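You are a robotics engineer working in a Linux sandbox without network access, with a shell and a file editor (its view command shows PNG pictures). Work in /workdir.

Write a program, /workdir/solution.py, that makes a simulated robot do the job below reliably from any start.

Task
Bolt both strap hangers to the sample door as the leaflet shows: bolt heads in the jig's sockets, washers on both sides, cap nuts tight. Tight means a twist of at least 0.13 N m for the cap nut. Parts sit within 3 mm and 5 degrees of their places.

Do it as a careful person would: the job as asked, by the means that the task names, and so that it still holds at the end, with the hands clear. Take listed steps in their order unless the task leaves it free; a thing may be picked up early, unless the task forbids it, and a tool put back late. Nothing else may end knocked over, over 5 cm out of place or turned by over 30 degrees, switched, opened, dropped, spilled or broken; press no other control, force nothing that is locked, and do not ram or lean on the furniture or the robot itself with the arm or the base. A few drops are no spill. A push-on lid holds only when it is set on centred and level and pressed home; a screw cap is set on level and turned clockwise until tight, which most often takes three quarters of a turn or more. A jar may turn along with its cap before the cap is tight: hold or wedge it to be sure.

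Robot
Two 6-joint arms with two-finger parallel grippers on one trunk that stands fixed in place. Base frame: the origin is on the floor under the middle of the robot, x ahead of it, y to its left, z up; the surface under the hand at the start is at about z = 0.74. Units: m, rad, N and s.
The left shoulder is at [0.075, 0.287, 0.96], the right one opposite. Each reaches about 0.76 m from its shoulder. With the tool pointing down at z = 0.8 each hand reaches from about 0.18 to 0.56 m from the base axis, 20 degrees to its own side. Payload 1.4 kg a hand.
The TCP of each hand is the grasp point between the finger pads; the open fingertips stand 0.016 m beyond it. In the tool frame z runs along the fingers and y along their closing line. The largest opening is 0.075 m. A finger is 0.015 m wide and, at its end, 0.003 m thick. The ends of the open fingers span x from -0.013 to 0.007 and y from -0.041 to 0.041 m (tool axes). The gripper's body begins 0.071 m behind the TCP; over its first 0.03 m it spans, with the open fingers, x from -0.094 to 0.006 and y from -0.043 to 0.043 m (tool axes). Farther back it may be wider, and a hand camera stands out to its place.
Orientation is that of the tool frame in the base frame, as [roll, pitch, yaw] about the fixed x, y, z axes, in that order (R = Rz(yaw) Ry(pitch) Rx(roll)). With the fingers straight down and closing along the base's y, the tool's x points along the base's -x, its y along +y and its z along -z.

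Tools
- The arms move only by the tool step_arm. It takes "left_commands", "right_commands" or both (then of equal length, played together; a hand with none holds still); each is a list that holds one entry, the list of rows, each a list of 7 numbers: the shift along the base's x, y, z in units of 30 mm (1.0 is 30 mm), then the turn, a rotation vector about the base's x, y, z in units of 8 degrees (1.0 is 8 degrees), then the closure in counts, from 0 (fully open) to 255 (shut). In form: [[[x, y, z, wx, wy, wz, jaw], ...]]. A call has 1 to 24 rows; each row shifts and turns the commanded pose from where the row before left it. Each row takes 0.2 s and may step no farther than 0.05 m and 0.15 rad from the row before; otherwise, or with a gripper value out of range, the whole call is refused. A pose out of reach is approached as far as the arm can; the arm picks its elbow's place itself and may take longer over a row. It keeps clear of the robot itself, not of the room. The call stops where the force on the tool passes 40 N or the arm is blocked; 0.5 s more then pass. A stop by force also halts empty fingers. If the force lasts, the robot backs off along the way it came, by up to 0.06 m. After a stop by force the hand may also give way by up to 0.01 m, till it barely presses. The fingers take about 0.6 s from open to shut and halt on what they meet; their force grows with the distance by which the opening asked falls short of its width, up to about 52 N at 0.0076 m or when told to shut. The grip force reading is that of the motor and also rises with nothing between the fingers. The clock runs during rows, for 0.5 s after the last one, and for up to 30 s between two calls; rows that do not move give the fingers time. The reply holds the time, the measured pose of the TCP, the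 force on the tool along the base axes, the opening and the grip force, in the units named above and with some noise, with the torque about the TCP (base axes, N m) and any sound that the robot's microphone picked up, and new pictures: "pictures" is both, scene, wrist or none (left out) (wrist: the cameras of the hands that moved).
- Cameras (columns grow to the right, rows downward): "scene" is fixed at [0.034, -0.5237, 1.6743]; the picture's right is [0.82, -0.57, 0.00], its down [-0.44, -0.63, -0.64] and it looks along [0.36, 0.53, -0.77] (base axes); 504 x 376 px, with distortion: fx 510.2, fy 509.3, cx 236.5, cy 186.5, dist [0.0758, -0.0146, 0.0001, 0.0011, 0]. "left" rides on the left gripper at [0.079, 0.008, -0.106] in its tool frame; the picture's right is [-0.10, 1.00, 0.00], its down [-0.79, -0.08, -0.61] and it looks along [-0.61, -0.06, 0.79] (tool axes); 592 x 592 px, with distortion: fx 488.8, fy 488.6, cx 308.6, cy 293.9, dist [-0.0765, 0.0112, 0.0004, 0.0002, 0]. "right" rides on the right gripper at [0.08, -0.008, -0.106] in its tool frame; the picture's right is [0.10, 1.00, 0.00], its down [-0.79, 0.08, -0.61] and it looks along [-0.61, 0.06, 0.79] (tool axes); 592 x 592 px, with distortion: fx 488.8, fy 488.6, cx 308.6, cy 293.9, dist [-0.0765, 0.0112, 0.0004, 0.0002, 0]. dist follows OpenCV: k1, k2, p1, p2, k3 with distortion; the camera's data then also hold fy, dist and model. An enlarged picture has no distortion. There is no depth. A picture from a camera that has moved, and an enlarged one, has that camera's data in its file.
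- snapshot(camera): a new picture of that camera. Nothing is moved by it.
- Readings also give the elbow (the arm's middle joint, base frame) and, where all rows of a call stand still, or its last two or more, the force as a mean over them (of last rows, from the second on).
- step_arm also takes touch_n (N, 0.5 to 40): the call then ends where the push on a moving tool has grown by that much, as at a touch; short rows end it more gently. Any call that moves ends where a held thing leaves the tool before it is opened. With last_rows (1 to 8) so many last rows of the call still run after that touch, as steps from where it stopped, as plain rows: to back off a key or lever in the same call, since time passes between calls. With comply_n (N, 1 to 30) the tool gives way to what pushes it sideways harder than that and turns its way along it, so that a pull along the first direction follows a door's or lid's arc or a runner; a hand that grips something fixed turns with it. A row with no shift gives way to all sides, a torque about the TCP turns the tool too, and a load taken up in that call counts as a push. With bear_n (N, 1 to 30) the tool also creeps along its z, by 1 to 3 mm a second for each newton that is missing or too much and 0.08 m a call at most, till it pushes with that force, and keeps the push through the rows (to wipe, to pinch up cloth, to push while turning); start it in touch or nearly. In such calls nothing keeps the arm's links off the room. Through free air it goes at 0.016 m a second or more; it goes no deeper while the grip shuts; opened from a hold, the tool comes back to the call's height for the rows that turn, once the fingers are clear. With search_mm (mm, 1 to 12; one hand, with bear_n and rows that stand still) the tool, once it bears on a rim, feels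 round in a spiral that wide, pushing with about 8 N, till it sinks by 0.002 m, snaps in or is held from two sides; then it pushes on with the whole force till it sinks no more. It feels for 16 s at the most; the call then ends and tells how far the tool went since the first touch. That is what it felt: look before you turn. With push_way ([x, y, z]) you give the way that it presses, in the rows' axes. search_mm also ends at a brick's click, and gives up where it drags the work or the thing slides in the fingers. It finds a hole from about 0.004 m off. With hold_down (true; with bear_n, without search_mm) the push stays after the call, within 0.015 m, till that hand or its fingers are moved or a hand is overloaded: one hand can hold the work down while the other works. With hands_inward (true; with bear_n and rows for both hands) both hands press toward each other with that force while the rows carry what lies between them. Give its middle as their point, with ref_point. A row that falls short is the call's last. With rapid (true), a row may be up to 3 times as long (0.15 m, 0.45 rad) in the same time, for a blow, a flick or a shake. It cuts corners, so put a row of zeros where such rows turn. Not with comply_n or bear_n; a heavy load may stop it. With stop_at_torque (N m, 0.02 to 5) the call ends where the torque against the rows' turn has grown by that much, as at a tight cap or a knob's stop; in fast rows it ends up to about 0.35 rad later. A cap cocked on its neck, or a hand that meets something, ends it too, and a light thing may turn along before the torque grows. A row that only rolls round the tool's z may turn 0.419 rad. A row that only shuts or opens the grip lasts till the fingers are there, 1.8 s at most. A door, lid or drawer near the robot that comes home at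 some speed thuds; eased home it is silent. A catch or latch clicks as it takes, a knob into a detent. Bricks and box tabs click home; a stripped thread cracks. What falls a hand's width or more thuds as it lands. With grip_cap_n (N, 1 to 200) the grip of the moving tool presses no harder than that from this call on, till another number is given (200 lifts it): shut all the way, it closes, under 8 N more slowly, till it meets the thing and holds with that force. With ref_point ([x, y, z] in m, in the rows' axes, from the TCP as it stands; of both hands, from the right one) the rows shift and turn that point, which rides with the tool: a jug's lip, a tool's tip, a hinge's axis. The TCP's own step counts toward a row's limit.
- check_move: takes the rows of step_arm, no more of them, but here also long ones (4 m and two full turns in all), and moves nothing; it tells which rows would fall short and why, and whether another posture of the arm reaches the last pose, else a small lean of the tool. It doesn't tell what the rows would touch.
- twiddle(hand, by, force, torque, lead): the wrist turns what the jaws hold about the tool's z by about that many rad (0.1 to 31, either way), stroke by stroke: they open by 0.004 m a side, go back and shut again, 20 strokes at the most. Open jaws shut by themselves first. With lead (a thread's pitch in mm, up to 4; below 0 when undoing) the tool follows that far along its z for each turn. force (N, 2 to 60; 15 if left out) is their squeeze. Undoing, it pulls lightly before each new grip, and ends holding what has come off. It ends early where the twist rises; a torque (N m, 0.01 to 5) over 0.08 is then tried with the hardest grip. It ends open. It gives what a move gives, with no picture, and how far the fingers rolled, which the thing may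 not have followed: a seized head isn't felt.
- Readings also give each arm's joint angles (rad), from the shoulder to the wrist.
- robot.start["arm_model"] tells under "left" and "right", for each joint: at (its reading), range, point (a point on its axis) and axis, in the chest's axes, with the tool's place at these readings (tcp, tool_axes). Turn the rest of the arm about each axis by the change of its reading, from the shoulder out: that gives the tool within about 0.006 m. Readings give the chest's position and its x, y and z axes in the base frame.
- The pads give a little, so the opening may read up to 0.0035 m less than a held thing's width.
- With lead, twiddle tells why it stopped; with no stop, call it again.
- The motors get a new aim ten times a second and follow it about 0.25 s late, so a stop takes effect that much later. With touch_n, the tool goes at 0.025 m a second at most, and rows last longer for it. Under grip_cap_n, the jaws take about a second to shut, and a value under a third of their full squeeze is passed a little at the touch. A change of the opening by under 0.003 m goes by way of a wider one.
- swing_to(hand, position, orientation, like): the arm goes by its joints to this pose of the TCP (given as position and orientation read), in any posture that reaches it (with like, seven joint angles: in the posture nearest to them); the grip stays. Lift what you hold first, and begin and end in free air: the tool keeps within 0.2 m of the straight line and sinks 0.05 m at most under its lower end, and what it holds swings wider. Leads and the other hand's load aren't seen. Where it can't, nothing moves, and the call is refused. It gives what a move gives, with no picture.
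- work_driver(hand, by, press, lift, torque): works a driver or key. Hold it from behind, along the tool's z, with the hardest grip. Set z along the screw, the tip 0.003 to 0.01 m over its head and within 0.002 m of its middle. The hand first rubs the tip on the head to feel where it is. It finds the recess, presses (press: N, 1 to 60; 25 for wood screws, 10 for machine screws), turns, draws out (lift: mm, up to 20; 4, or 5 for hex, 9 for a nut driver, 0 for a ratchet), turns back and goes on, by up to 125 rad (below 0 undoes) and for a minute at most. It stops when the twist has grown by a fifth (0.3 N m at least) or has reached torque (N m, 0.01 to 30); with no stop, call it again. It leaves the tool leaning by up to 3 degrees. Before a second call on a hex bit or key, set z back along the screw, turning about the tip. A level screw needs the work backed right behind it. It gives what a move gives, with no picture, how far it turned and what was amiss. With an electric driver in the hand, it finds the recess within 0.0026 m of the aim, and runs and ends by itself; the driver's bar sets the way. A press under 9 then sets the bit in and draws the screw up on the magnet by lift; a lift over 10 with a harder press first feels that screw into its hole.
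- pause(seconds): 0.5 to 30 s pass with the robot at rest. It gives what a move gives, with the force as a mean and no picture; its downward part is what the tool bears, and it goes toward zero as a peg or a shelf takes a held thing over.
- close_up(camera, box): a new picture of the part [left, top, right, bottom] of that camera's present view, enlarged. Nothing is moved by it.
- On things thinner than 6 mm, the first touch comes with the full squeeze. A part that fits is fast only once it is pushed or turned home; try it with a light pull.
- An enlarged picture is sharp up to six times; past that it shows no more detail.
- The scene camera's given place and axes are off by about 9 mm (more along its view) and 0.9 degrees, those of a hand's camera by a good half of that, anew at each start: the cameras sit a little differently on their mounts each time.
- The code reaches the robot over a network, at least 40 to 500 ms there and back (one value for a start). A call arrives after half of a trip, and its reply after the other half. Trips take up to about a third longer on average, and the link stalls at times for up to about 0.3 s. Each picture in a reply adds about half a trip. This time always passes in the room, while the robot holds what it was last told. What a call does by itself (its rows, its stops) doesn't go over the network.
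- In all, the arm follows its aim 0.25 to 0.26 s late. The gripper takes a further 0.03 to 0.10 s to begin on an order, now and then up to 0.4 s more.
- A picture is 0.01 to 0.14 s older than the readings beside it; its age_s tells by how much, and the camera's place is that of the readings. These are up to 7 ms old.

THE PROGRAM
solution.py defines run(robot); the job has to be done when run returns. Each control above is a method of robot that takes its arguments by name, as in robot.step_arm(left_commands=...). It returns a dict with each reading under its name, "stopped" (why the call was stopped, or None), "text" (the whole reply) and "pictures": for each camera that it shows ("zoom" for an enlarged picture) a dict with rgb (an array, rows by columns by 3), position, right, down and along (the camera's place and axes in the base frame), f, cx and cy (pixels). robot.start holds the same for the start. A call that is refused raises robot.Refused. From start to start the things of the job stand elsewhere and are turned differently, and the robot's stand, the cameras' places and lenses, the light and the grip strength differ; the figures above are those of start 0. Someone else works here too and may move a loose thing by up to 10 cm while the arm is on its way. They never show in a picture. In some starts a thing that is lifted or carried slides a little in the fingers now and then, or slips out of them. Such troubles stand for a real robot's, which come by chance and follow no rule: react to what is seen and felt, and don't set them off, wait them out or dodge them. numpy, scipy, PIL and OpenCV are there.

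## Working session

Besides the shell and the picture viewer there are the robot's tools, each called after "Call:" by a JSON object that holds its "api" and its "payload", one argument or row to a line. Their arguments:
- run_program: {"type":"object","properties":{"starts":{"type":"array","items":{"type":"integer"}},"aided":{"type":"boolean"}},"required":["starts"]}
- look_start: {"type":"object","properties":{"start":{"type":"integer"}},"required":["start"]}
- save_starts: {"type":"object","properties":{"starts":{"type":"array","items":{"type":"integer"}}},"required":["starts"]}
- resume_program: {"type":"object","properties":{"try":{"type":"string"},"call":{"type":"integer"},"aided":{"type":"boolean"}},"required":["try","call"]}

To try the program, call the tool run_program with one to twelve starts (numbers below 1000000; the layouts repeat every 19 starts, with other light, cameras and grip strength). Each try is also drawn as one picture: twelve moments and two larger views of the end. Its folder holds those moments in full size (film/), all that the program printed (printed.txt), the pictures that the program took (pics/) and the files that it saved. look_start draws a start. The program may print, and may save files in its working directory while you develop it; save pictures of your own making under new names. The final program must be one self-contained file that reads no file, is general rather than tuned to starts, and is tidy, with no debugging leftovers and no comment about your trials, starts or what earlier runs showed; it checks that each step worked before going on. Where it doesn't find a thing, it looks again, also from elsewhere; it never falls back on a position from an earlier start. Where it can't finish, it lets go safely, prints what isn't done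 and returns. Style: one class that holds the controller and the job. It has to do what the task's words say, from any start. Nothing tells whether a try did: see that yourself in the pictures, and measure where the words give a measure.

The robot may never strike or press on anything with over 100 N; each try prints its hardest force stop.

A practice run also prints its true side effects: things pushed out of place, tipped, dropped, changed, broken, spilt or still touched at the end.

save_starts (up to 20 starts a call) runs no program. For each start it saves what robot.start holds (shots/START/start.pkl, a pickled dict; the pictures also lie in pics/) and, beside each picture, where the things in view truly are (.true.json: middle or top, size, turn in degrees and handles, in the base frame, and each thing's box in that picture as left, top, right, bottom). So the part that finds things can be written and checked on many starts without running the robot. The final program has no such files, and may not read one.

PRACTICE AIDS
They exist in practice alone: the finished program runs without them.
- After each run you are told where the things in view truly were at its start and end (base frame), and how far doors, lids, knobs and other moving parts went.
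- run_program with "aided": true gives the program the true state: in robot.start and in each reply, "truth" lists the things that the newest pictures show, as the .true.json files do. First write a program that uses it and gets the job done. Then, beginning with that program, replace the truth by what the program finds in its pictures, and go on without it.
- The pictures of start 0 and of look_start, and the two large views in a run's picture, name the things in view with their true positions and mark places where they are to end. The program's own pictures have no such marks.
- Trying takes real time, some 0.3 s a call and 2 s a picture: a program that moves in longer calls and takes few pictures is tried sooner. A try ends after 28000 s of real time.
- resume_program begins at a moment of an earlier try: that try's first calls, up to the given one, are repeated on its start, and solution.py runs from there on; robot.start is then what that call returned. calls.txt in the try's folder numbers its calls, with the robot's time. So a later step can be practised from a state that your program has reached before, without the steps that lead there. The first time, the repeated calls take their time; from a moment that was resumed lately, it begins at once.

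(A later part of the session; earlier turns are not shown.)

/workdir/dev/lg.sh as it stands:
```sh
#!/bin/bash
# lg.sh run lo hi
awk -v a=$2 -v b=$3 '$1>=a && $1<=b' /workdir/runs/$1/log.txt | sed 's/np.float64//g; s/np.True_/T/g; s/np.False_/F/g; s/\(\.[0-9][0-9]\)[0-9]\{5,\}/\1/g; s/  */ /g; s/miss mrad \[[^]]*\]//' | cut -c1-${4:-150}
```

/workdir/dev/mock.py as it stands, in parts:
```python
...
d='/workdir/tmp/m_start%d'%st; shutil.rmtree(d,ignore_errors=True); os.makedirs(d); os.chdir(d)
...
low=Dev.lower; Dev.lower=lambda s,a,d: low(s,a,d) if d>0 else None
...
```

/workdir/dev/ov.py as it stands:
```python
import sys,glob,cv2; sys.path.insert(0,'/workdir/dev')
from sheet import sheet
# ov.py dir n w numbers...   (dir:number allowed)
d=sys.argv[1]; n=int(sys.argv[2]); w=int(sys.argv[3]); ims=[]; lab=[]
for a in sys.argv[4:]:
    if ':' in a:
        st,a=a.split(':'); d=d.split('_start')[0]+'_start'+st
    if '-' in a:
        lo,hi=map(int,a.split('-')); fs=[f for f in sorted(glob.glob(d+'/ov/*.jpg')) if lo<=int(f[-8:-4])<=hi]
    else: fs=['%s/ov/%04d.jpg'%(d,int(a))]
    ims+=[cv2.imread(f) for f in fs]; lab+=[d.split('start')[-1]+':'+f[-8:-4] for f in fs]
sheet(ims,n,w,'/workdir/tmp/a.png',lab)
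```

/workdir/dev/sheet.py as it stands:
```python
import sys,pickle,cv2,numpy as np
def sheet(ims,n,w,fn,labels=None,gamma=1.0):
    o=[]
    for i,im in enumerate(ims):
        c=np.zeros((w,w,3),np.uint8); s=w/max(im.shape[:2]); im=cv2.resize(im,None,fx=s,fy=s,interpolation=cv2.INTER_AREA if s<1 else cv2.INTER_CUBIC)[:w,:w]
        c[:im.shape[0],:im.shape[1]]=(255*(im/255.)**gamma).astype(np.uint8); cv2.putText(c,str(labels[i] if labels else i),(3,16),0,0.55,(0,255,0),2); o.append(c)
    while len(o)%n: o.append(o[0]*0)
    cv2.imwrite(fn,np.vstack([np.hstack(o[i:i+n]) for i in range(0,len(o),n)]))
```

```bash
cd /workdir && dev/lg.sh 020_start59 122 140 230 | grep -v pulse; echo; dev/lg.sh 020_start69 561 568 700 | cut -c1-420; echo; dev/lg.sh 020_start62 564 577 160; echo;  dev/lg.sh 020_start61 219 232 160;  dev/lg.sh 020_start61 317 328 160; python dev/ov.py runs/020_start59 4 380 124:8
```

```text
122 214s lower [ 0.4 17.8 -0.1 -0.7 -0.4 0.8] gap 25.0 grip 0.1
122 214s lower 7.0 got 7.7
122 214s trim 0 [-0.8 -0.7 0.7 -0. -0. -0. ] -> [-0.8 -0.7 0.7 -0. -0. -0. ]
123 216s set_jaws [ 0.2 -0.5 1.2 -0.6 1.5 0.2] gap 8.2 grip 37.5
124 216s pic 124 right f1223 finger:0.70 table:0.76 bolt:0.53(no) bolt:0.53[0.3,0.2,0.2] bolt:0.56[,0.3,0.7,-0.5] bolt:0.57[,0.4,0.9,-0.9]
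125 216s TEXT follow 8 [ 1.39 -10.79 0.28 -5.28 0.62 0.63] clock: 219.8 | left_position: [0.2773, 0.364, 0.9646] | left_orientation: [3.105, -0.013, 3.119] | left_wrist_force: [-0.3, 0.5, -0.7] | left_torque: [0.03, 0.01, 0.02] | 
125 216s SETBACK the right arm was stopped: stopped in row 8 (right hand): the held thing left the tool; the commanded pose is now the measured one
126 221s set_jaws [-0.5 0.4 -1.7 0.2 0.2 0.4] gap 38.6 grip 0.0
127 221s swing left [-0.38 -0.26 -0.7 -1. 3.44 -0.87] None
128 224s set_jaws [ 0. -1.3 0.3 0. 0.8 0. ] gap 19.2 grip 0.0
129 227s move right 9  mm [-0.89 -0.19 -1. ]
130 227s swing right [-2.3 -0.54 -3.31 -1.8 6.65 -0.19] None
131 230s move right 10  mm [ 0.06 0.2 -0.5 ]
132 230s pic 132 right f489 finger:0.90 table:0.87
133 230s pic 133 right f2004 finger:0.00(no) table:0.89 bolt:0.10(no) bolt:0.84(no) bolt:0.89(no) bolt:0.82(no) bolt:0.20(no) bolt:0.84(no) bolt:0.86(no) bolt:0.22(no) bolt:0.34(no) bolt:0.20(no) bolt:0.21(no) bolt:0.19(no) bolt:0
134 230s pic 134 right f2012 finger:0.00(no) table:0.89 bolt:0.87(no) bolt:0.82(no) bolt:0.17(no) bolt:0.81(no) bolt:0.86(no) bolt:0.27(no) bolt:0.19(no) bolt:0.86(no) bolt:0.44(no) bolt:0.21(no) bolt:0.23(no) bolt:0.16(no) bolt:0
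135 230s pic 135 right f1953 finger:0.84 table:0.85 bolt:0.90(no) bolt:0.88(no) bolt:0.89(no) bolt:0.44(no) bolt:0.91(no) bolt:0.82(no)
136 230s pic 136 right f1488 finger:0.00(no) table:0.89 bolt:0.82(no) bolt:0.02(no) bolt:0.80(no) bolt:0.82(no) bolt:0.81(no) bolt:0.00(no) bolt:0.81(no) bolt:0.88(no) bolt:0.76(no) bolt:0.90(no) bolt:0.85(no) bolt:0.07(no) bolt:0
137 254s move right 6  mm [ 1.44 -0.84 -0.09]
138 254s pic 138 right f489 finger:0.89 table:0.86
139 254s pic 139 right f2050 finger:0.82 table:0.87 bolt:0.13(no) bolt:0.84(no) bolt:0.81(no) bolt:0.09(no) bolt:0.86(no) bolt:0.84(no) bolt:0.09(no) bolt:0.12(no) bolt:0.16(no) bolt:0.16(no) bolt:0.44(no) bolt:0.24(no) bolt:0.25(
140 254s pic 140 right f2056 finger:0.82 table:0.87 bolt:0.19(no) bolt:0.83(no) bolt:0.78(no) bolt:0.17(no) bolt:0.83(no) bolt:0.87(no) bolt:0.13(no) bolt:0.09(no) bolt:0.15(no) bolt:0.18(no) bolt:0.23(no) bolt:0.28(no) bolt:0.26(

561 832s RESULT washer [(57.67), False] [ 0.56 -0.58 0.01 0.01 -0. 0.39]
561 832s PICK left washer [342.21 28.82 740.57] -44 30
561 832s pic 561 right f1042 finger:0.74 table:0.64 washer:0.86[-0.8,-0.1,-0.1]
562 837s move right 20  mm [0.23 0.41 0.2 ]
563 842s move left 18  mm [-0.44 -0.83 -0.74]
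564 842s pic 564 left f633 finger:0.83 table:0.61 washer:0.89[-0.8,-0.3,-0.6]
565 844s move left 5  mm [-0.73 0.8 -2.7 ]
566 844s trim 0 [ 0.3 -0.6 1.5 -0.1 -0.1 0.2] -> [ 0.3 -0.6 1.5 -0.1 -0.1 0.2]
566 844s pic 566 left f1087 finger:0.82 table:0.43 washer:0.76[-0.4,0.4,0.4]
567 844s TEXT lower 5 [ 0.69 6.18 -2.65 -1.02 -1.21 -0.47] clock: 845.3 | left_position: [0.3415, 0.0341, 0.7558] | left_orientation: [3.107, 0.506, 2.325] | left_wrist_force: [-0.7, 0.0, 2.2] | left_torque: [-0.08, -0.01, 0.0] | left_finger_gap: 0.0406 | left_finger_force: 0.0 | left_joint angles: [0.766, 0.536, 0.0, 2.187, -0.089, 1.581, -0.044] | left_elbow: [0.1719, 0.1929, 1.187] | right_position: [0.2762, -0.35
567 844s SETBACK the left arm was stopped: stopped in row 3 (left hand): the force on the tool passed its limit at 40 N (the readings are from after the stop); the commanded pose is now the measured one
568 847s set_jaws [ 0.2 -0.1 -0.2 0.2 0. 0.1] gap 56.3 grip 0.1 stops so far: 1, the hardest at 40 N

564 829s RESULT washer [(60.85), False] [ 1.97 -0.66 0.01 0.01 -0.01 1.66]
564 829s PICK left washer [338.72 29.1 740.43] -44 15
564 829s pic 564 right f1029 finger:0.61 table:0.65 washer:0.88[-2.,,0.3,0.5]
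565 834s move right 20  mm [-0.03 -1. -0.37]
566 838s move left 18  mm [-0.48 -0.04 -0.3 ]
567 838s pic 567 left f632 finger:0.83 table:0.53 washer:0.87[-1.3,0.5,0.5]
568 840s move left 5  mm [-2.05 1.43 -2.94]
569 840s pic 569 left f1030 finger:0.71 table:0.87 washer:0.80[-0.1,0.4,0.3]
570 842s pulse [ 0. -4.3 0. -5.4 7.2 3.2] -> [ 0.7 -1.6 0.1 -0.7 5.6 3.3]
571 843s pulse [ 0. -2.7 0. -4.9 1.9 2.8] -> [ 0.3 -2.2 -0.1 -2.4 2.3 2.3]
571 843s trim 2 [ 0.8 -2.4 1.9 -0.2 -0.3 -0.4] -> [ 0.6 -0.5 0.3 0.3 -0.3 -0. ]
572 843s trim 0 [ 0.7 -0.9 0.7 0.3 -0.3 -0.1] -> [ 0.7 -0.9 0.7 0.3 -0.3 -0.1]
572 843s pic 572 left f1028 finger:0.72 table:0.00(no) washer:0.80[-0.,-0.1,-0.,]
573 845s lower [ 1.2 14. 0.2 -0.4 0.5 -0.5] gap 40.9 grip 0.0
574 846s lower [-0.1 -0. -0. -0. -0. -0.1] gap 40.9 grip 0.1
575 848s lower [-2.5 1. -0.5 -0.3 -0.9 -0.8] gap 40.9 grip 0.1
575 848s lower 8.3 got 5.5
576 850s set_jaws [-1.1 -1.2 -1.1 0.8 -2.2 1.2] gap 19.8 grip 0.0
576 850s SETBACK a washer is not in the hand
577 851s set_jaws [-0.1 -0.1 -0.1 0.2 -0. -0.1] gap 35.7 grip 0.0

219 329s move right 19  mm [ 2.9 -0.02 3.08]
220 334s move left 23  mm [ 0.63 0.85 -3.15]
221 334s pic 221 left f587 finger:0.86 table:0.81 washer:0.85[0.3,0.1,0.3]
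222 337s move left 5  mm [ 1.06 1.46 -5.58]
223 337s pic 223 left f1029 finger:0.83 table:0.79 washer:0.87[0.,0.1,0.1]
224 339s pulse [ 0. -8.4 0. 6.3 14.1 -3.4] -> [ 1.7 -0.6 1. 3.7 12.7 -0.4]
225 340s pulse [ 0. -8.1 0. 1.9 2.8 0. ] -> [ 1.3 -7.7 1.5 1.5 5. 0.7]
225 340s trim 2 [-1.9 -1.8 4.3 -0.2 -0.1 -0.2] -> [ 0.5 -0.2 0.7 0.3 -0.7 0.4]
226 340s trim 0 [ 0.2 0. -0.1 0.4 -0.6 0.3] -> [ 0.2 0. -0.1 0.4 -0.6 0.3]
226 340s pic 226 left f1035 finger:0.87 table:0.80 washer:0.87[,0.,-0.,-0.]
227 342s lower [-0.6 8.8 -0.4 1.6 0.6 1. ] gap 41.0 grip 0.0
228 344s lower [ 0.3 11.1 0.8 -1.3 -0.3 -0.8] gap 41.0 grip 0.2
228 344s lower 7.1 got 12.0
229 344s pulse [ 0. -8.3 0. 0. -1.4 0. ] -> [ 0.1 -3.7 -0.6 1.5 0.1 -0. ]
230 346s pulse [ 0. -4.5 0. 0. -1.4 0. ] -> [ 0. 0.4 -11.7 3.2 -0.8 -0.1]
230 346s trim 2 [ 1.1 -1.1 4.9 0. -1. 0.4] -> [-1. 1.3 -0.8 0.5 -0.6 0.4]
231 348s set_jaws [ -1.1 0.3 -10.5 -2.2 0.6 0.3] gap 20.0 grip 0.1
231 348s SETBACK a washer is not in the hand
232 349s set_jaws [-1.8 0.1 0. -0.1 -1.3 0.1] gap 36.0 grip 0.1
317 485s move left 14  mm [-1.43 2.95 -0.91]
318 485s pic 318 left f489 finger:0.87 table:0.76 door:0.71[-0.1,0.4,0.4]
319 487s move left 5  mm [-2.16 -2.79 -3.38]
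320 487s pic 320 left f489 finger:0.00(no) table:0.78 door:0.70[0.2,0.2,0.1]
321 489s pulse [ 0. -4.6 0. -7.2 -18. 3.5] -> [ -2.2 -7.3 1.5 -9.1 -16.4 3.1]
321 489s trim 1 [ 2.2 3.5 2.6 0.2 -0.2 0.3] -> [-0.3 0.9 -0.8 -0.7 0.5 0.1]
322 489s trim 0 [-0.1 0.7 -0.7 -0.8 0.5 -0. ] -> [-0.1 0.7 -0.7 -0.8 0.5 -0. ]
322 489s pic 322 left f489 finger:0.85 table:0.76 door:0.69[,0.,,0.1,-0.1]
323 491s lower [-0.2 12. -0. 0.1 0.8 0.3] gap 27.8 grip 0.1
324 493s lower [ 3.2 8.7 -0. -0.2 0.1 0.1] gap 27.8 grip 0.0
324 493s lower 7.7 got 9.3
324 493s trim 0 [ 0.3 0.5 1.6 -0.8 0.2 0. ] -> [ 0.3 0.5 1.6 -0.8 0.2 0. ]
325 495s set_jaws [ 0.7 -0.1 0. -0.1 -0.8 -0.2] gap 13.8 grip 54.1
326 495s pic 326 left f489 finger:0.00(no) table:0.75 door:0.75[-0.1,0.2,0.1]
327 497s move left 8  mm [16.82 1.57 31.64]
327 497s SETBACK a door is not in the hand
328 499s set_jaws [ 0.4 -0.4 -0.3 -0.2 0.2 0.2] gap 16.0 grip 0.1[ WARN:0@0.016] global loadsave.cpp:275 findDecoder imread_('runs/020_start124/ov/0008.jpg'): can't open/read file: check file path/integrity
Traceback (most recent call last):
  File "/workdir/dev/ov.py", line 12, in <module>
    sheet(ims,n,w,'/workdir/tmp/a.png',lab)
    ~~~~~^^^^^^^^^^^^^^^^^^^^^^^^^^^^^^^^^^
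  File "/workdir/dev/sheet.py", line 5, in sheet
    c=np.zeros((w,w,3),np.uint8); s=w/max(im.shape[:2]); im=cv2.resize(im,None,fx=s,fy=s,interpolation=cv2.INTER_AREA if s<1 else cv2.INTER_CUBIC)[:w,:w]
                                          ^^^^^^^^
AttributeError: 'NoneType' object has no attribute 'shape'
```

View /workdir/tmp/a.png

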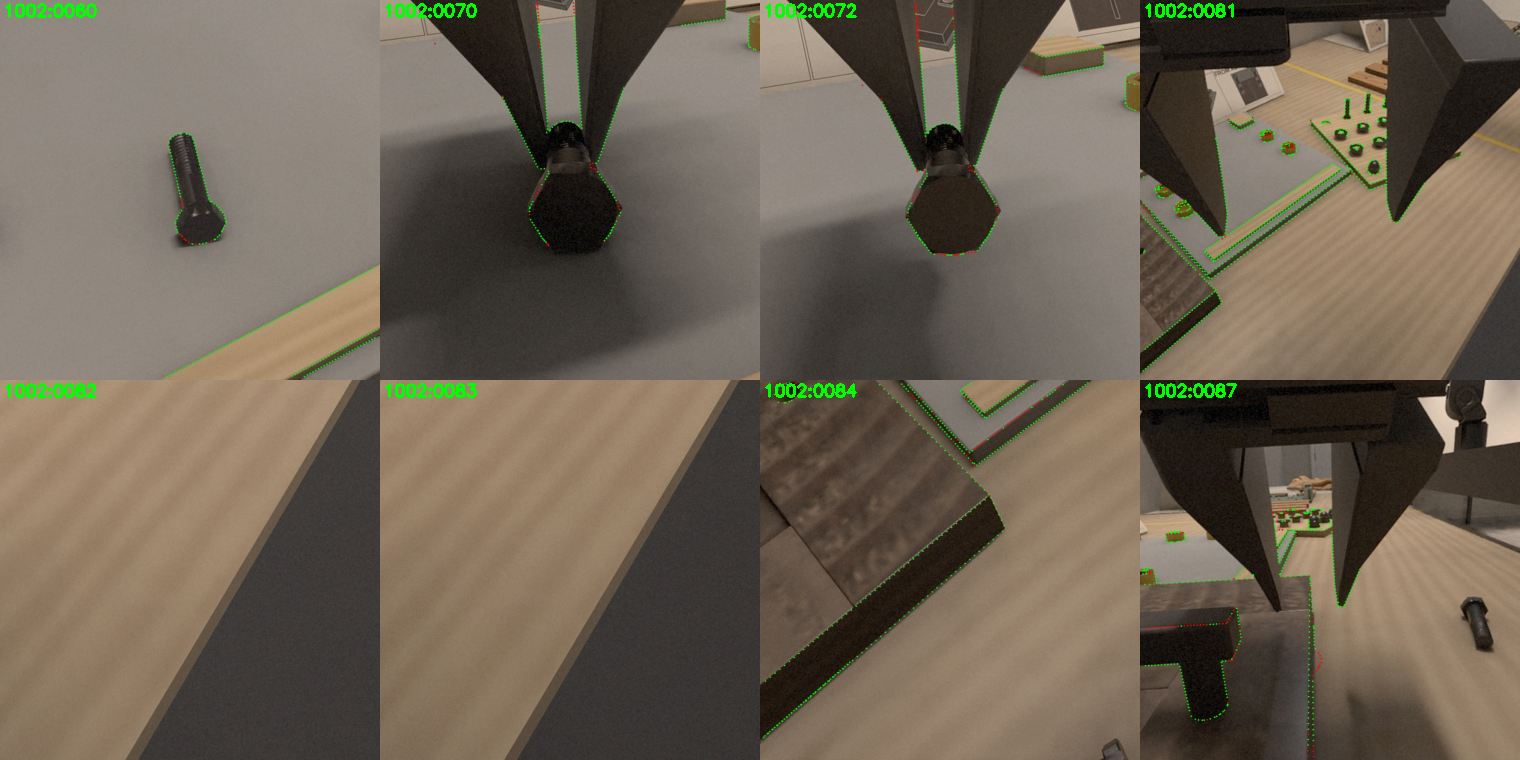

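```bash
cd /workdir && python dev/ov.py runs/020_start59 4 380 124 132 133 135 136 138 139 177 58:563 58:566 58:568 62:572
```

```text
(no output)
```

View /workdir/tmp/a.png

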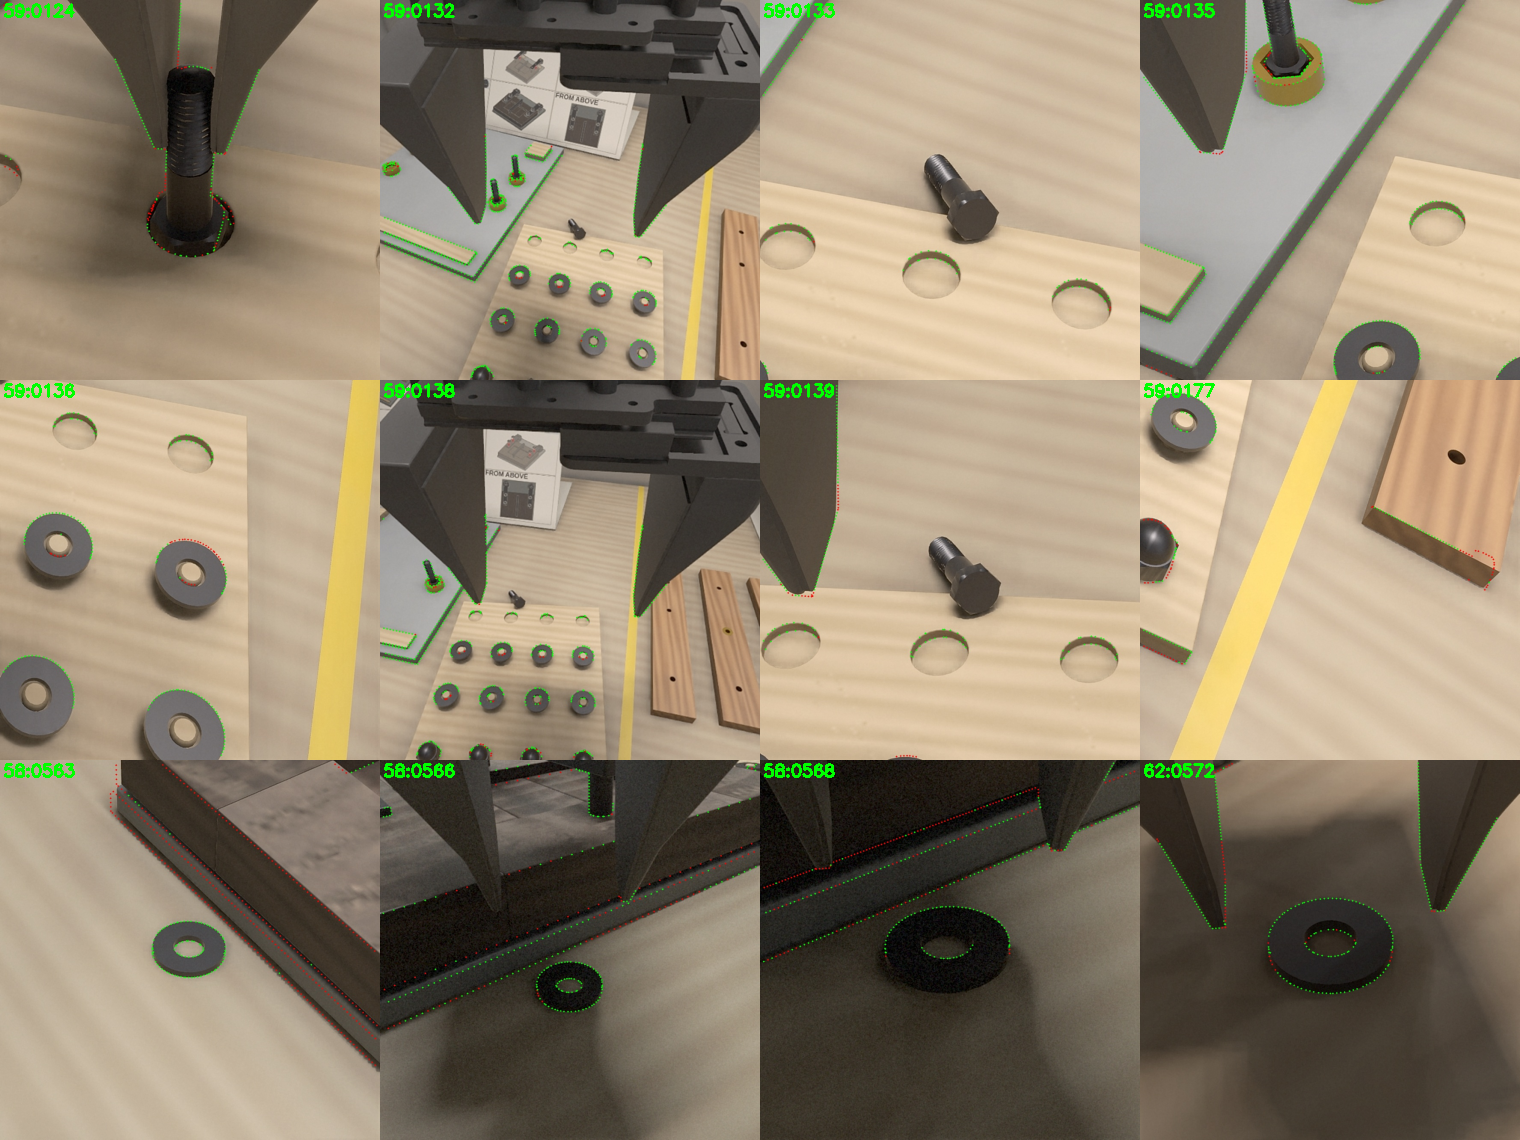

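```bash
cd /workdir && sed -n 95,406p src/a_geo.py
```

```text
def apart(found, distance, count):
    """The best few of (score, pose) pairs whose places lie at least a distance from each other."""
    kept = []
    for score, T in sorted(found, key=lambda pair: -pair[0]):
        if len(kept) < count and all(norm(T[:3, 3] - other[:3, 3]) > distance for _, other in kept):
            kept.append((score, T))
    return kept


def eased(rows):
    """Shares of a way, one for each row, that start and end softly."""
    return (1 - np.cos(np.linspace(0, np.pi, rows + 1)[1:])) / 2


def spread(across, up, tilt, yaw):
    """Six sizes for a pose, from millimetres and degrees."""
    return np.array([across * MM, across * MM, up * MM, tilt * DEG, tilt * DEG, yaw * DEG])


# ---------------------------------------------------------------- shapes

def solid(corners, colour=None, holes=(), outlined=True):
    """A convex piece of a thing, given by its corners in millimetres, less its convex holes."""
    corners = np.asarray(corners, float) * MM
    hull = ConvexHull(corners)
    edges = []
    for i, others in enumerate(hull.neighbors):
        for k, j in enumerate(others):
            first, second = hull.equations[i, :3], hull.equations[j, :3]
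            if j > i and first @ second < 0.9999:
                a, b = corners[np.delete(hull.simplices[i], k)]
                cuts = np.linspace(a, b, int(norm(b - a) / (8 * MM)) * outlined + 2)
                edges += [(p, q, first, second) for p, q in zip(cuts, cuts[1:])]
    edges = np.array(edges)
    middle = (corners.min(0) + corners.max(0)) / 2
    return Record(corners=corners, colour=colour, holes=holes, outlined=outlined, middle=middle,
                  radius=norm(corners - middle).max(), edges=edges,
                  planes=np.unique(hull.equations.round(7), axis=0),
                  sharp=(edges[:, 2] * edges[:, 3]).sum(1) < 0.75)


def box(xs, ys, zs, *args, **options):
    return solid([(x, y, z) for x in xs for y in ys for z in zs], *args, **options)


def lathe(profile, *args, at=(0, 0), sides=28, **options):
    """An upright round piece from (radius, height) pairs."""
    angles = np.arange(sides) * 2 * np.pi / sides
    grow = 1 + (np.pi / sides) ** 2 / 3
    return solid([(at[0] + grow * r * np.cos(a), at[1] + grow * r * np.sin(a), z)
                  for r, z in profile for a in angles], *args, **options)


def hexagon(profile, *args, at=(0, 0), faces=(), **options):
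    """An upright six-sided piece from (width across flats, height) pairs; two flats face along y."""
    corners = [(w / 3 ** 0.5, a, z) for w, z in profile for a in range(0, 360, 60)]
    corners += [(r, a, z) for r, z in faces for a in range(0, 360, 15)]
    return solid([(at[0] + r * np.cos(a * DEG), at[1] + r * np.sin(a * DEG), z) for r, a, z in corners],
                 *args, **options)


def visible_edges(piece, eye):
    """The two ends of each edge that shows from the eye unless something hides it."""
    facing = np.einsum("eij,ej->ei", piece.edges[:, 2:], eye - piece.edges[:, 0]) > 0
    shown = (facing[:, 0] != facing[:, 1]) | (facing[:, 0] & piece.sharp)
    return np.concatenate([piece.edges[shown, :2]] + [h.edges[h.sharp, :2] for h in piece.holes])


def span(piece, eye, rays, grown=0.0):
    """Where each ray enters and leaves a convex piece, and through which planes."""
    slope = rays @ piece.planes[:, :3].T + 1e-12
    reach = (grown - piece.planes[:, :3] @ eye - piece.planes[:, 3]) / slope
    enter, leave = np.where(slope < 0, reach, -np.inf), np.where(slope > 0, reach, np.inf)
    return enter.max(1), leave.min(1), enter.argmax(1), leave.argmin(1)


def hit(piece, eye, rays):
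    """Depth and surface normal where each ray meets a piece."""
    depth, leave, plane, _ = span(piece, eye, rays)
    normal = piece.planes[plane, :3]
    for hole in piece.holes:
        begin, end, _, wall = span(hole, eye, rays, 1e-5)
        inside = (begin <= depth) & (depth < end)
        depth = np.where(inside, end, depth)
        normal[inside] = -hole.planes[wall[inside], :3]
    return np.where((depth < leave) & (depth > 0), depth, np.inf), normal


def cast(scene, rays):
    """Depth, expected colour and body along each ray; a body has solids and a pose in the camera."""
    depth, owner = np.full(len(rays), np.inf), np.full(len(rays), -1)
    colour = np.full((len(rays), 3), 100.0)
    units = rays / norm(rays)[:, None]
    for index, body in enumerate(scene):
        eye = inverse(body.pose)[:3, 3]
        for piece in body.solids:
            middle = apply(body.pose, piece.middle)
            miss = middle @ middle - np.maximum(units @ middle, 0) ** 2
            near = np.flatnonzero(miss < piece.radius ** 2)
            if len(near):
                reach, normal = hit(piece, eye, rays[near] @ body.pose[:3, :3])
                front = reach < depth[near]
                near, light = near[front], 0.42 + 0.58 * np.maximum(normal[front] @ body.up, 0)
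                depth[near], owner[near] = reach[front], index
                colour[near] = np.maximum(np.outer(light, piece.colour), 22)
    return depth, colour, owner


# ---------------------------------------------------------------- pictures

def read_picture(data):
    """A picture without distortion, with its pinhole model and the camera's pose as read."""
    focal = np.array([data["f"], data.get("fy", data["f"])], float)
    centre = np.array([data["cx"], data["cy"]], float) - 0.5
    rgb = np.ascontiguousarray(data["rgb"]).astype(np.float32)
    if data.get("dist") is not None:
        K = np.diag([*focal, 1.0])
        K[:2, 2] = centre
        maps = cv2.initUndistortRectifyMap(K, np.asarray(data["dist"], float), None, K,
                                           rgb.shape[1::-1], cv2.CV_32FC1)
        rgb = np.maximum(cv2.remap(rgb, *maps, cv2.INTER_CUBIC, borderMode=cv2.BORDER_REPLICATE), 0)
    u, _, v = np.linalg.svd(np.array([data["right"], data["down"], data["along"]], float).T)
    return Record(rgb=rgb, focal=focal, centre=centre, size=np.array(rgb.shape[1::-1]),
                  read=pose(data["position"], u @ v))


def project(picture, points):
    points = np.asarray(points, float)
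    return points[..., :2] / np.maximum(points[..., 2:], 1e-3) * picture.focal + picture.centre


def rays_through(picture, pixels):
    return np.c_[(pixels - picture.centre) / picture.focal, np.ones(len(pixels))]


def in_frame(picture, pixels, margin=4):
    return ((pixels > margin) & (pixels < picture.size - 1 - margin)).all(-1)


def sample(image, pixels):
    """The image's values at a 2D array of pixel positions."""
    return cv2.remap(image, np.asarray(pixels, np.float32), None, cv2.INTER_LINEAR,
                     borderMode=cv2.BORDER_REPLICATE)


def contrast(first, second):
    return 2 * (second - first) / (first + second + 12)


def warmth(colour):
    return np.log((colour[..., 0] + 12) / (colour[..., 2] + 12))


def subset(record, chosen):
    return Record(**{name: value[chosen] for name, value in vars(record).items()})


def edge_points(picture, piece, T, spacing=5.0, most=200):
    """Evenly spaced points on a piece's edges, in the camera's frame, and the edges' directions."""
    ends = apply(T, visible_edges(piece, inverse(T)[:3, 3]))
    pixels = project(picture, ends)
    shown = (ends[..., 2] > 0.03).all(1) & in_frame(picture, pixels).any(1)
    ends, run = ends[shown], pixels[shown, 1] - pixels[shown, 0]
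    length = norm(run) + 1e-9
    total = np.cumsum(length)
    step = max(spacing, length.sum() / most)
    marks = np.arange(step / 2, length.sum() - 1e-6, step)
    edge = np.searchsorted(total, marks)
    rest = ((total[edge] - marks) / length[edge])[:, None]
    return ends[edge, 0] * rest + ends[edge, 1] * (1 - rest), run[edge] / length[edge, None]


def outline(picture, scene):
    """Points on the edges that a picture should show, with the step in colour across each."""
    points, along, owner = [np.zeros((0, 3))], [np.zeros((0, 2))], [np.zeros(0, int)]
    for index, body in enumerate(scene):
        for piece in body.solids:
            if body.outlined and piece.outlined:
                found, way = edge_points(picture, piece, body.pose)
                points.append(found)
                along.append(way)
                owner.append(np.full(len(found), index))
    points, along, owner = map(np.concatenate, (points, along, owner))
    pixels, across = project(picture, points), along[:, ::-1] * (-1, 1)
    scale = picture.focal[0] * MM / points[:, 2]
    aside = across * np.maximum(1.8, 0.3 * scale)[:, None]
    depth, colour, met = cast(scene, rays_through(picture, np.r_[pixels, pixels - aside, pixels + aside]))
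    depth, colour, met = depth.reshape(3, -1), colour.reshape(3, -1, 3), met.reshape(3, -1)
    step = contrast(colour[1], colour[2])
    by_robot = np.array([body.kind in ROBOT_PARTS for body in scene] + [False])[met[1:]].any(0)
    murky = by_robot & (colour[1:].max((0, 2)) < 65)
    x, y = (points[:, :2] / points[:, 2:]).T
    near, zero = 1 / points[:, 2], np.zeros(len(points))
    motion = np.stack([np.stack([near, zero, -x * near, -x * y, 1 + x * x, -y], 1) * picture.focal[0],
                       np.stack([zero, near, -y * near, -1 - y * y, x * y, x], 1) * picture.focal[1]], 1)
    marks = Record(points=points, pixels=pixels, along=along, across=across, owner=owner, step=step,
                   warming=np.trunc(np.clip((warmth(colour[2]) - warmth(colour[1])) / 0.2, -1, 1)),
                   scale=scale, motion=motion)
    return subset(marks, (depth[0] > points[:, 2] - 0.4 * MM) & (norm(step) > 0.45) & ~murky
                  & in_frame(picture, pixels))


def edge_candidates(picture, marks, reach, count=4):
    """Offsets and strengths of the best matching edges on each mark's normal.

    Black parts may shine as brightly as the wood beside them, so the step in warmth counts too.
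    """
    offsets = np.arange(-reach - 3, reach + 4)
    line = marks.pixels[:, None] + marks.across[:, None] * offsets[:, None]
    profile = sum(sample(picture.rgb, line + marks.along[:, None] * k) for k in range(-2, 3)) / 5
    before = (profile[:, :-4] + 2 * profile[:, 1:-3]) / 3
    after = (2 * profile[:, 3:-1] + profile[:, 4:]) / 3
    by_step = np.einsum("nkc,nc->nk", contrast(before, after), marks.step / (0.6 * norm(marks.step)[:, None] ** 2))
    warming = (warmth(after[:, 2:]) - warmth(before[:, :-2])) * marks.warming[:, None]
    strength = np.maximum(by_step[:, 1:-1], 0) + np.clip(6 * (warming - 0.05), 0, 0.55)
    slope = norm(after - before)
    left, middle, right = slope[:, :-2], slope[:, 1:-1], slope[:, 2:]
    strength = np.where((middle >= left) & (middle > right) & (strength > 0.2), strength, 0)
    place = offsets[3:-3] + 0.5 * (right - left) / np.maximum(2 * middle - left - right, 1e-3)
    best = np.argsort(-strength, axis=1)[:, :count]
    return np.take_along_axis(place, best, 1), np.minimum(np.take_along_axis(strength, best, 1), 1)


def rough_match(picture, marks, covariance, slack):
    """The likely motion, of about slack pixels at most, that lays the marks best on edges."""
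    random = np.random.default_rng(0)
    marks = subset(marks, random.permutation(len(marks.pixels))[:140])
    effect = np.einsum("nai,naj->ij", marks.motion, marks.motion) / len(marks.pixels)
    covariance = np.linalg.solve(np.eye(6) + covariance @ effect / slack ** 2, covariance)
    modes = np.sqrt(np.abs(np.linalg.eigvals(covariance @ effect)))
    if modes.max() < 2.5:
        return np.zeros(6)
    expected = marks.step / norm(marks.step)[:, None] ** 2 + np.outer(marks.warming, (1.2, 0, -1.2))
    weights = [(marks.across[:, k, None] * expected).astype(np.float32) for k in (0, 1)]
    levels = [np.log(picture.rgb + 6)]
    while len(levels) < 3 and modes.max() > 2 ** (len(levels) + 1):
        levels.append(cv2.pyrDown(levels[-1]))

    def draw(matrix, count):
        return random.multivariate_normal(np.zeros(6), (matrix + matrix.T) / 2, count,
                                          method="eigh", check_valid="ignore")

    tries = draw(1.5 * covariance, int(min(4000, 60 * np.prod(1 + modes / 2 ** len(levels)))))
    for level in reversed(range(len(levels))):
        smooth = cv2.GaussianBlur(levels[level], (0, 0), 2)
        slopes = [cv2.Sobel(smooth, -1, 1 - k, k, scale=5 / 8) for k in (0, 1)]
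        local = np.linalg.solve(np.eye(6) + covariance @ effect / (1.2 * 2 ** level) ** 2, covariance) / 2
        for _ in range(3):
            moves = (tries @ marks.motion.reshape(-1, 6).T).reshape(len(tries), -1, 2)
            pixels = ((marks.pixels + moves) / 2 ** level).astype(np.float32)
            answer = sum(np.einsum("knc,nc->kn", sample(s, pixels), w) for s, w in zip(slopes, weights))
            best = tries[np.argsort(-np.clip(answer, -0.1, 0.5).mean(1))[:16]]
            tries = np.r_[best, best[random.integers(0, 16, 250)] + draw(local, 250)]
    return best[0]


def fine_match(marks, offsets, strengths, covariance, present, widths):
    """Fits the bodies' motions to the candidate edges, ever less willing to heed distant ones.

    Gives the pull on the motions, the information about them and each mark's weight.
    """
    rows = np.arange(len(offsets))
    effect = np.zeros((len(rows), len(present) // 6, 6))
    effect[rows, marks.owner] = np.einsum("na,nai->ni", marks.across, marks.motion)
    effect = effect.reshape(len(rows), -1)
    offsets, motion = offsets + (effect @ present)[:, None], present
    for width in widths:
        width = np.hypot(width, 0.08 * marks.scale)
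        fits = strengths ** 2 * np.exp(-0.5 * ((offsets - (effect @ motion)[:, None]) / width[:, None]) ** 2)
        weights = fits.max(1) / (fits.max(1) + 0.1)
        weighted = effect.T * weights / width ** 2
        information = weighted @ effect
        pull = np.linalg.solve(np.eye(len(present)) + information @ covariance,
                               weighted @ offsets[rows, fits.argmax(1)])
        motion = covariance @ pull
    return pull, information, weights


def match_limits(picture, points):
    """Covariance of the error that blur, light and an inexact model leave in a body's match."""
    middle = points.mean(0)
    distance, size = norm(middle), np.sqrt(points.var(0).sum()) + MM
    blur = 0.25 * distance / picture.focal[0] + 0.03 * MM
    facing = twist_map(pose(middle, np.cross(UP, middle) / distance))
    vague = blur / size * (0.5 + 20 * MM / size)
    spreads = np.r_[[2 * blur + 0.002 * size] * 2, distance * (vague + 0.001), [2 * vague + 0.001] * 3]
    return facing * spreads ** 2 @ facing.T


def relief(rgb, valid, width):
    """Brightness and warmth of colour, each less its local mean."""
    logs = np.log(rgb + 6)
    mask = valid.astype(np.float32)[..., None]
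    features = np.dstack([logs.mean(2), 1.5 * (logs[..., 0] - logs[..., 2])]).astype(np.float32) * mask
    weight = cv2.GaussianBlur(mask, (0, 0), width)[..., None] + 1e-6
    return (features - cv2.GaussianBlur(features, (0, 0), width) / weight) * mask


def likeness(image, valid, pattern):
    """How well the pattern fits when it is centred on each pixel of the image."""
    def slide(values, kernel):
        return cv2.filter2D(values.astype(np.float32), -1, kernel, borderType=cv2.BORDER_CONSTANT)

    energy = (pattern ** 2).sum(2)
    area = cv2.dilate((energy > 0.01).astype(np.float32), np.ones((5, 5)))
    product = sum(slide(image[..., k], pattern[..., k]) for k in (0, 1))
    shown = np.maximum(slide(valid, energy), 0.6 * energy.sum())
    return product / np.sqrt(shown * (np.abs(slide((image ** 2).sum(2), area)) + 0.1 * energy.sum()))
```

```bash
cd /workdir && python - <<'P'
import re,glob,numpy as np
for f in sorted(glob.glob('runs/01[78]_start*/log.txt')+glob.glob('runs/020_start*/log.txt')):
    L=open(f).read().split('\n'); cur=None
    for l in L:
        if 'PICK' in l:
            v=re.findall(r'[-\d.]+',l.split('[')[1]); cur=None
            if 'washer' in l and float(v[2])<745: cur=float(v[4]); low=None
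        elif cur and re.search(r' lower [\d.]+ got',l): low=[float(x) for x in re.findall(r'[-\d.]+',l)[2:]]
        elif cur and 'in hand' in l:
            p=[float(x) for x in re.findall(r'[-\d.]+',l.split('[')[1])[:3]]; a=np.radians(cur)
            print(f[5:17],'lean',cur,'short %.1f'%(low[0]-low[1]-2),'ahead %.1f below %.1f'%((7-p[0])*np.cos(a)+(p[2]-16)*np.sin(a),(p[2]-16)*np.cos(a)-(7-p[0])*np.sin(a)), re.findall(r'tilt \S+',l)); cur=None
        elif cur and 'SETBACK' in l and '58' not in f: print(f[5:17],'lean',cur,low,l[:60]); cur=None
P
cat dev/mock.py | head -120
```

```text
017_start38/ lean 18.0 short -0.1 ahead -0.2 below 0.8 ['tilt 0.5']
017_start38/ lean 30.0 short 0.2 ahead 3.0 below -0.4 ['tilt 0.3']
017_start38/ lean 18.0 short 0.6 ahead 3.8 below 0.2 ['tilt 2.2']
017_start39/ lean 27.0 short 0.5 ahead 1.6 below -2.0 ['tilt 0.7']
017_start39/ lean 15.0 short 0.2 ahead 3.5 below -0.0 ['tilt 1.1']
017_start41/ lean 15.0 short -0.2 ahead 2.4 below 0.0 ['tilt 0.6']
017_start41/ lean 27.0 short 0.2 ahead 1.3 below 0.7 ['tilt 0.4']
017_start41/ lean 15.0 short 0.8 ahead 0.9 below -0.0 ['tilt 0.2']
017_start42/ lean 15.0 short -0.3 ahead 3.3 below -0.4 ['tilt 2.3']
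017_start42/ lean 27.0 None 610 1078s SETBACK a washer is not where it was
017_start42/ lean 27.0 short 0.0 ahead 2.0 below 0.3 ['tilt 0.3']
017_start42/ lean 15.0 short 0.3 ahead 0.1 below 0.7 ['tilt 0.6']
017_start49/ lean 18.0 short -0.5 ahead -0.8 below 0.0 ['tilt 0.5']
017_start49/ lean 30.0 short 0.2 ahead 1.0 below 0.5 ['tilt 0.5']
017_start49/ lean 18.0 short 0.5 ahead 2.3 below 0.7 ['tilt 0.7']
017_start50/ lean 18.0 short -0.3 ahead 2.0 below 0.4 ['tilt 0.1']
017_start50/ lean 30.0 short 0.0 ahead 1.5 below 0.7 ['tilt 0.0']
017_start50/ lean 18.0 short 0.8 ahead 0.5 below -0.5 ['tilt 0.4']
018_start45/ lean 15.0 short 0.2 ahead 2.5 below -0.9 ['tilt 2.4']
018_start45/ lean 27.0 short 0.5 ahead 3.1 below 0.6 ['tilt 0.7']
018_start45/ lean 15.0 short 0.5 ahead 5.0 below 0.4 ['tilt 0.1']
018_start46/ lean 15.0 None 567 1054s SETBACK a washer is not where it was
018_start46/ lean 15.0 short 0.4 ahead 1.3 below 1.0 ['tilt 0.8']
018_start47/ lean 30.0 short 0.7 ahead 1.6 below 1.3 ['tilt 0.1']
018_start47/ lean 18.0 short 0.7 ahead 2.0 below 0.9 ['tilt 0.6']
018_start47/ lean 30.0 short 0.8 ahead 1.6 below 1.0 ['tilt 0.3']
018_start47/ lean 18.0 short 0.5 ahead 4.2 below 0.3 ['tilt 0.5']
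018_start48/ lean 27.0 short 0.5 ahead 2.0 below 0.5 ['tilt 0.6']
018_start48/ lean 15.0 short 0.6 ahead 3.4 below 0.3 ['tilt 1.1']
018_start48/ lean 27.0 short 0.5 ahead 1.4 below 0.7 ['tilt 0.9']
018_start48/ lean 15.0 short 0.2 ahead 1.8 below 0.6 ['tilt 0.6']
018_start53/ lean 18.0 short 0.2 ahead 2.6 below 0.2 ['tilt 0.3']
018_start53/ lean 30.0 short 0.5 ahead 1.5 below 0.7 ['tilt 0.3']
018_start53/ lean 18.0 short 0.6 ahead 1.1 below 1.1 ['tilt 0.6']
020_start55/ lean 15.0 short -0.4 ahead 2.7 below -0.2 ['tilt 0.1']
020_start55/ lean 27.0 short -0.1 ahead 1.6 below 0.6 ['tilt 0.2']
020_start55/ lean 15.0 short -0.3 ahead 2.0 below 0.3 ['tilt 0.3']
020_start56/ lean 27.0 short 0.9 ahead 2.1 below 0.9 ['tilt 0.8']
020_start56/ lean 15.0 short 0.7 ahead 0.8 below 1.1 ['tilt 0.4']
020_start57/ lean 18.0 short -0.3 ahead 3.5 below -0.3 ['tilt 0.3']
020_start57/ lean 30.0 short -0.2 ahead 1.1 below 0.3 ['tilt 0.3']
020_start57/ lean 18.0 None 599 916s SETBACK a washer is not where it was
020_start57/ lean 18.0 short -0.2 ahead 2.9 below -0.4 ['tilt 0.3']
020_start60/ lean 15.0 short -0.3 ahead 2.7 below -0.3 ['tilt 0.3']
020_start60/ lean 27.0 short 0.4 ahead 1.1 below 0.9 ['tilt 0.1']
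020_start60/ lean 15.0 short 0.3 ahead 1.2 below 0.5 ['tilt 0.3']
020_start61/ lean 15.0 short -0.2 ahead 1.2 below 0.3 ['tilt 0.1']
020_start61/ lean 27.0 short 0.3 ahead 1.1 below 0.3 ['tilt 0.7']
020_start61/ lean 15.0 short -0.1 ahead 2.8 below -0.8 ['tilt 0.7']
020_start62/ lean 15.0 [8.3, 5.5] 576 850s SETBACK a washer is not in the hand
020_start62/ lean 15.0 short 0.4 ahead 0.6 below 0.9 ['tilt 0.8']
020_start68/ lean 18.0 short 0.7 ahead 0.9 below 1.1 ['tilt 0.1']
020_start68/ lean 30.0 short 0.4 ahead 1.6 below 1.0 ['tilt 0.4']
020_start68/ lean 18.0 short 0.6 ahead 2.5 below 1.0 ['tilt 0.6']
020_start69/ lean 18.0 short 1.0 ahead 2.6 below 0.9 ['tilt 0.6']
020_start69/ lean 30.0 None 567 844s SETBACK the left arm was stopped: stopped in row 3 
020_start69/ lean 30.0 short 0.4 ahead 1.9 below 0.8 ['tilt 0.5']
020_start69/ lean 18.0 short 1.5 ahead 1.4 below 1.6 ['tilt 0.5']
# crude smoke test: draws the job's own belief; arms have a plain dead band
import sys,os,json,shutil; sys.path.insert(0,'/workdir/dev')
from job import *
import job as J
st=int(sys.argv[1])
d='/workdir/tmp/m_start%d'%st; shutil.rmtree(d,ignore_errors=True); os.makedirs(d); os.chdir(d)
class R:
    class Refused(Exception): pass
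    start=pickle.load(open(f'/workdir/shots/{st%38}/start.pkl','rb'))
    def __init__(s):
        s.q={};s.cmd={};s.qc={};s.gap={'left':.075,'right':.075}; s.state=dict(s.start); s.clock=0
    def bind(s,j):
        s.j=j
        for a in (j.left,j.right): s.q[a.name]=a.joints.copy(); s.qc[a.name]=a.joints.copy(); s.cmd[a.name]=a.aim.copy()
        T=json.load(open(f'/workdir/shots/{st%19}/pics/000_scene.true.json'))['things']
        A=np.array([(x,y) for y in COLUMNS for x in (85,25,-30)]+[(-85,72)])*MM; B=np.array([t['centre'][:2] for t in T[3:16]])
        a,b=A-A.mean(0),B-B.mean(0); yaw=np.arctan2((a[:,0]*b[:,1]-a[:,1]*b[:,0]).sum(),(a*b).sum())
        Tb=flat(*B.mean(0),.74,yaw)@flat(*-A.mean(0))
        s.W=[(j.jig,flat(.563,.056,.74)),(j.door,flat(*T[0]['centre'][:2],.74,(T[0]['yaw']+90)*DEG)),(j.board,Tb)]+[(p,Tb@at) for p,at in j.riders(j.board)]
        s.H=[flat(*T[k]['centre'][:2],.762,(T[k]['yaw']+90)*DEG)@flat(-.044) for k in (1,2)]
    def step_arm(s,left_commands=None,right_commands=None,rapid=False,**k):
        for n,c in (('left',left_commands),('right',right_commands)):
            if c is None: continue
            a=getattr(s.j,n); assert 1<=len(c[0])<=24
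            for row in c[0]:
                v=np.array(row[:6])*np.repeat([.03,8*DEG],3); f=3 if rapid else 1
                assert norm(v[:3])<=.05*f and norm(v[3:])<=.15*f and 0<=row[6]<=255,row
                s.cmd[n]=advanced(s.cmd[n],v); s.clock+=.2
                for _ in range(8): s.qc[n]=s.qc[n]+joint_step(*chain(a.base,s.qc[n]),s.cmd[n])
                rest,lead=s.j.friction(a,s.q[n]); e=s.qc[n]-rest
                s.q[n]=s.q[n]+np.sign(e)*(np.maximum(np.abs(e)-lead-PULSE_START,0)*PULSE_GAIN if len(c[0])==2 else np.maximum(np.abs(e)-lead,0))
            g=.075*(1-row[6]/255); tip=apply(s.j.tool(a),FINGERTIP)
            for t in s.j.things:
                if t.kind in GRIP_WIDTHS and t.pose is not None and (norm(s.j.grip_point(t)-tip)<.008 or t.holder is a): g=max(g,GRIP_WIDTHS[t.kind]-.001)
            T=chain(a.base,s.q[n])[0]; ang=s.q[n]*[-a.side,1,1,1,-a.side,-a.side]+[0,0,0,0,np.pi/2,0]
            s.state.update({n+'_position':T[:3,3],n+'_orientation':Rotation.from_matrix(T[:3,:3]).as_euler('xyz'),n+'_joint angles':np.insert(ang,2,0),n+'_finger_gap':max(g,.003),n+'_torque':[0,0,max([0]+[(t.run-.0088)*1000 for t in s.j.things if t.run and not t.fitted])]})
        s.clock+=.7; s.state['clock']=s.clock
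        return dict(s.state)
    def swing_to(s,hand,position,orientation,like=None):
        a=getattr(s.j,hand); s.cmd[hand]=pose(position,Rotation.from_euler('xyz',orientation).as_matrix())
        for _ in range(30): s.qc[hand]=s.qc[hand]+joint_step(*chain(a.base,s.qc[hand]),s.cmd[hand])
        s.q[hand]=s.qc[hand].copy()
        return s.step_arm(**{hand+'_commands':[[[0]*6+[255*(1-a.opening/.075)]]]})
    def draw(s,name,box):
        j=s.j; cam=[t for t in j.things if t.kind==name][0]; L=cam.lens; W,H=L.size; s.clock+=.3
        z=W/(box[2]-box[0]) if box else 1; c=(L.centre+.5-(box[:2] if box else 0))*z
        k=2; p=Record(focal=L.focal[0]*z/k*np.ones(2),centre=c/k-.5)
        V=inverse(j.where(cam)); sc=j.scene(cam)+[Record(solids=t.solids,pose=V@T,up=UP,kind="x") for t,T in s.W if t.pose is None]
        if any(h.pose is None for h in j.hangers): sc+=[Record(solids=SHAPES['hanger'],pose=V@T,up=UP,kind="x") for T in s.H]
        px=np.stack(np.meshgrid(np.arange(W//k),np.arange(H//k)),-1).reshape(-1,2)
        rgb=cv2.resize(cast(sc,rays_through(p,px))[1].reshape(H//k,W//k,3),None,fx=k,fy=k).astype(np.uint8)
        C=chain(cam.holder.base,s.q[name])[0]@cam.mount if cam.holder else cam.mount
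        return dict(rgb=rgb,f=L.focal[0]*z,cx=c[0],cy=c[1],position=C[:3,3],right=C[:3,0],down=C[:3,1],along=C[:3,2])
    def snapshot(s,camera): return {'pictures':{camera:s.draw(camera,None)}}
    def close_up(s,camera,box): return {'pictures':{'zoom':s.draw(camera,box)}}
r=R(); init=Dev.__init__
def hooked(self,robot): init(self,robot); r.bind(self)
Dev.__init__=hooked
low=Dev.lower; Dev.lower=lambda s,a,d: low(s,a,d) if d>0 else None
run(r)
```

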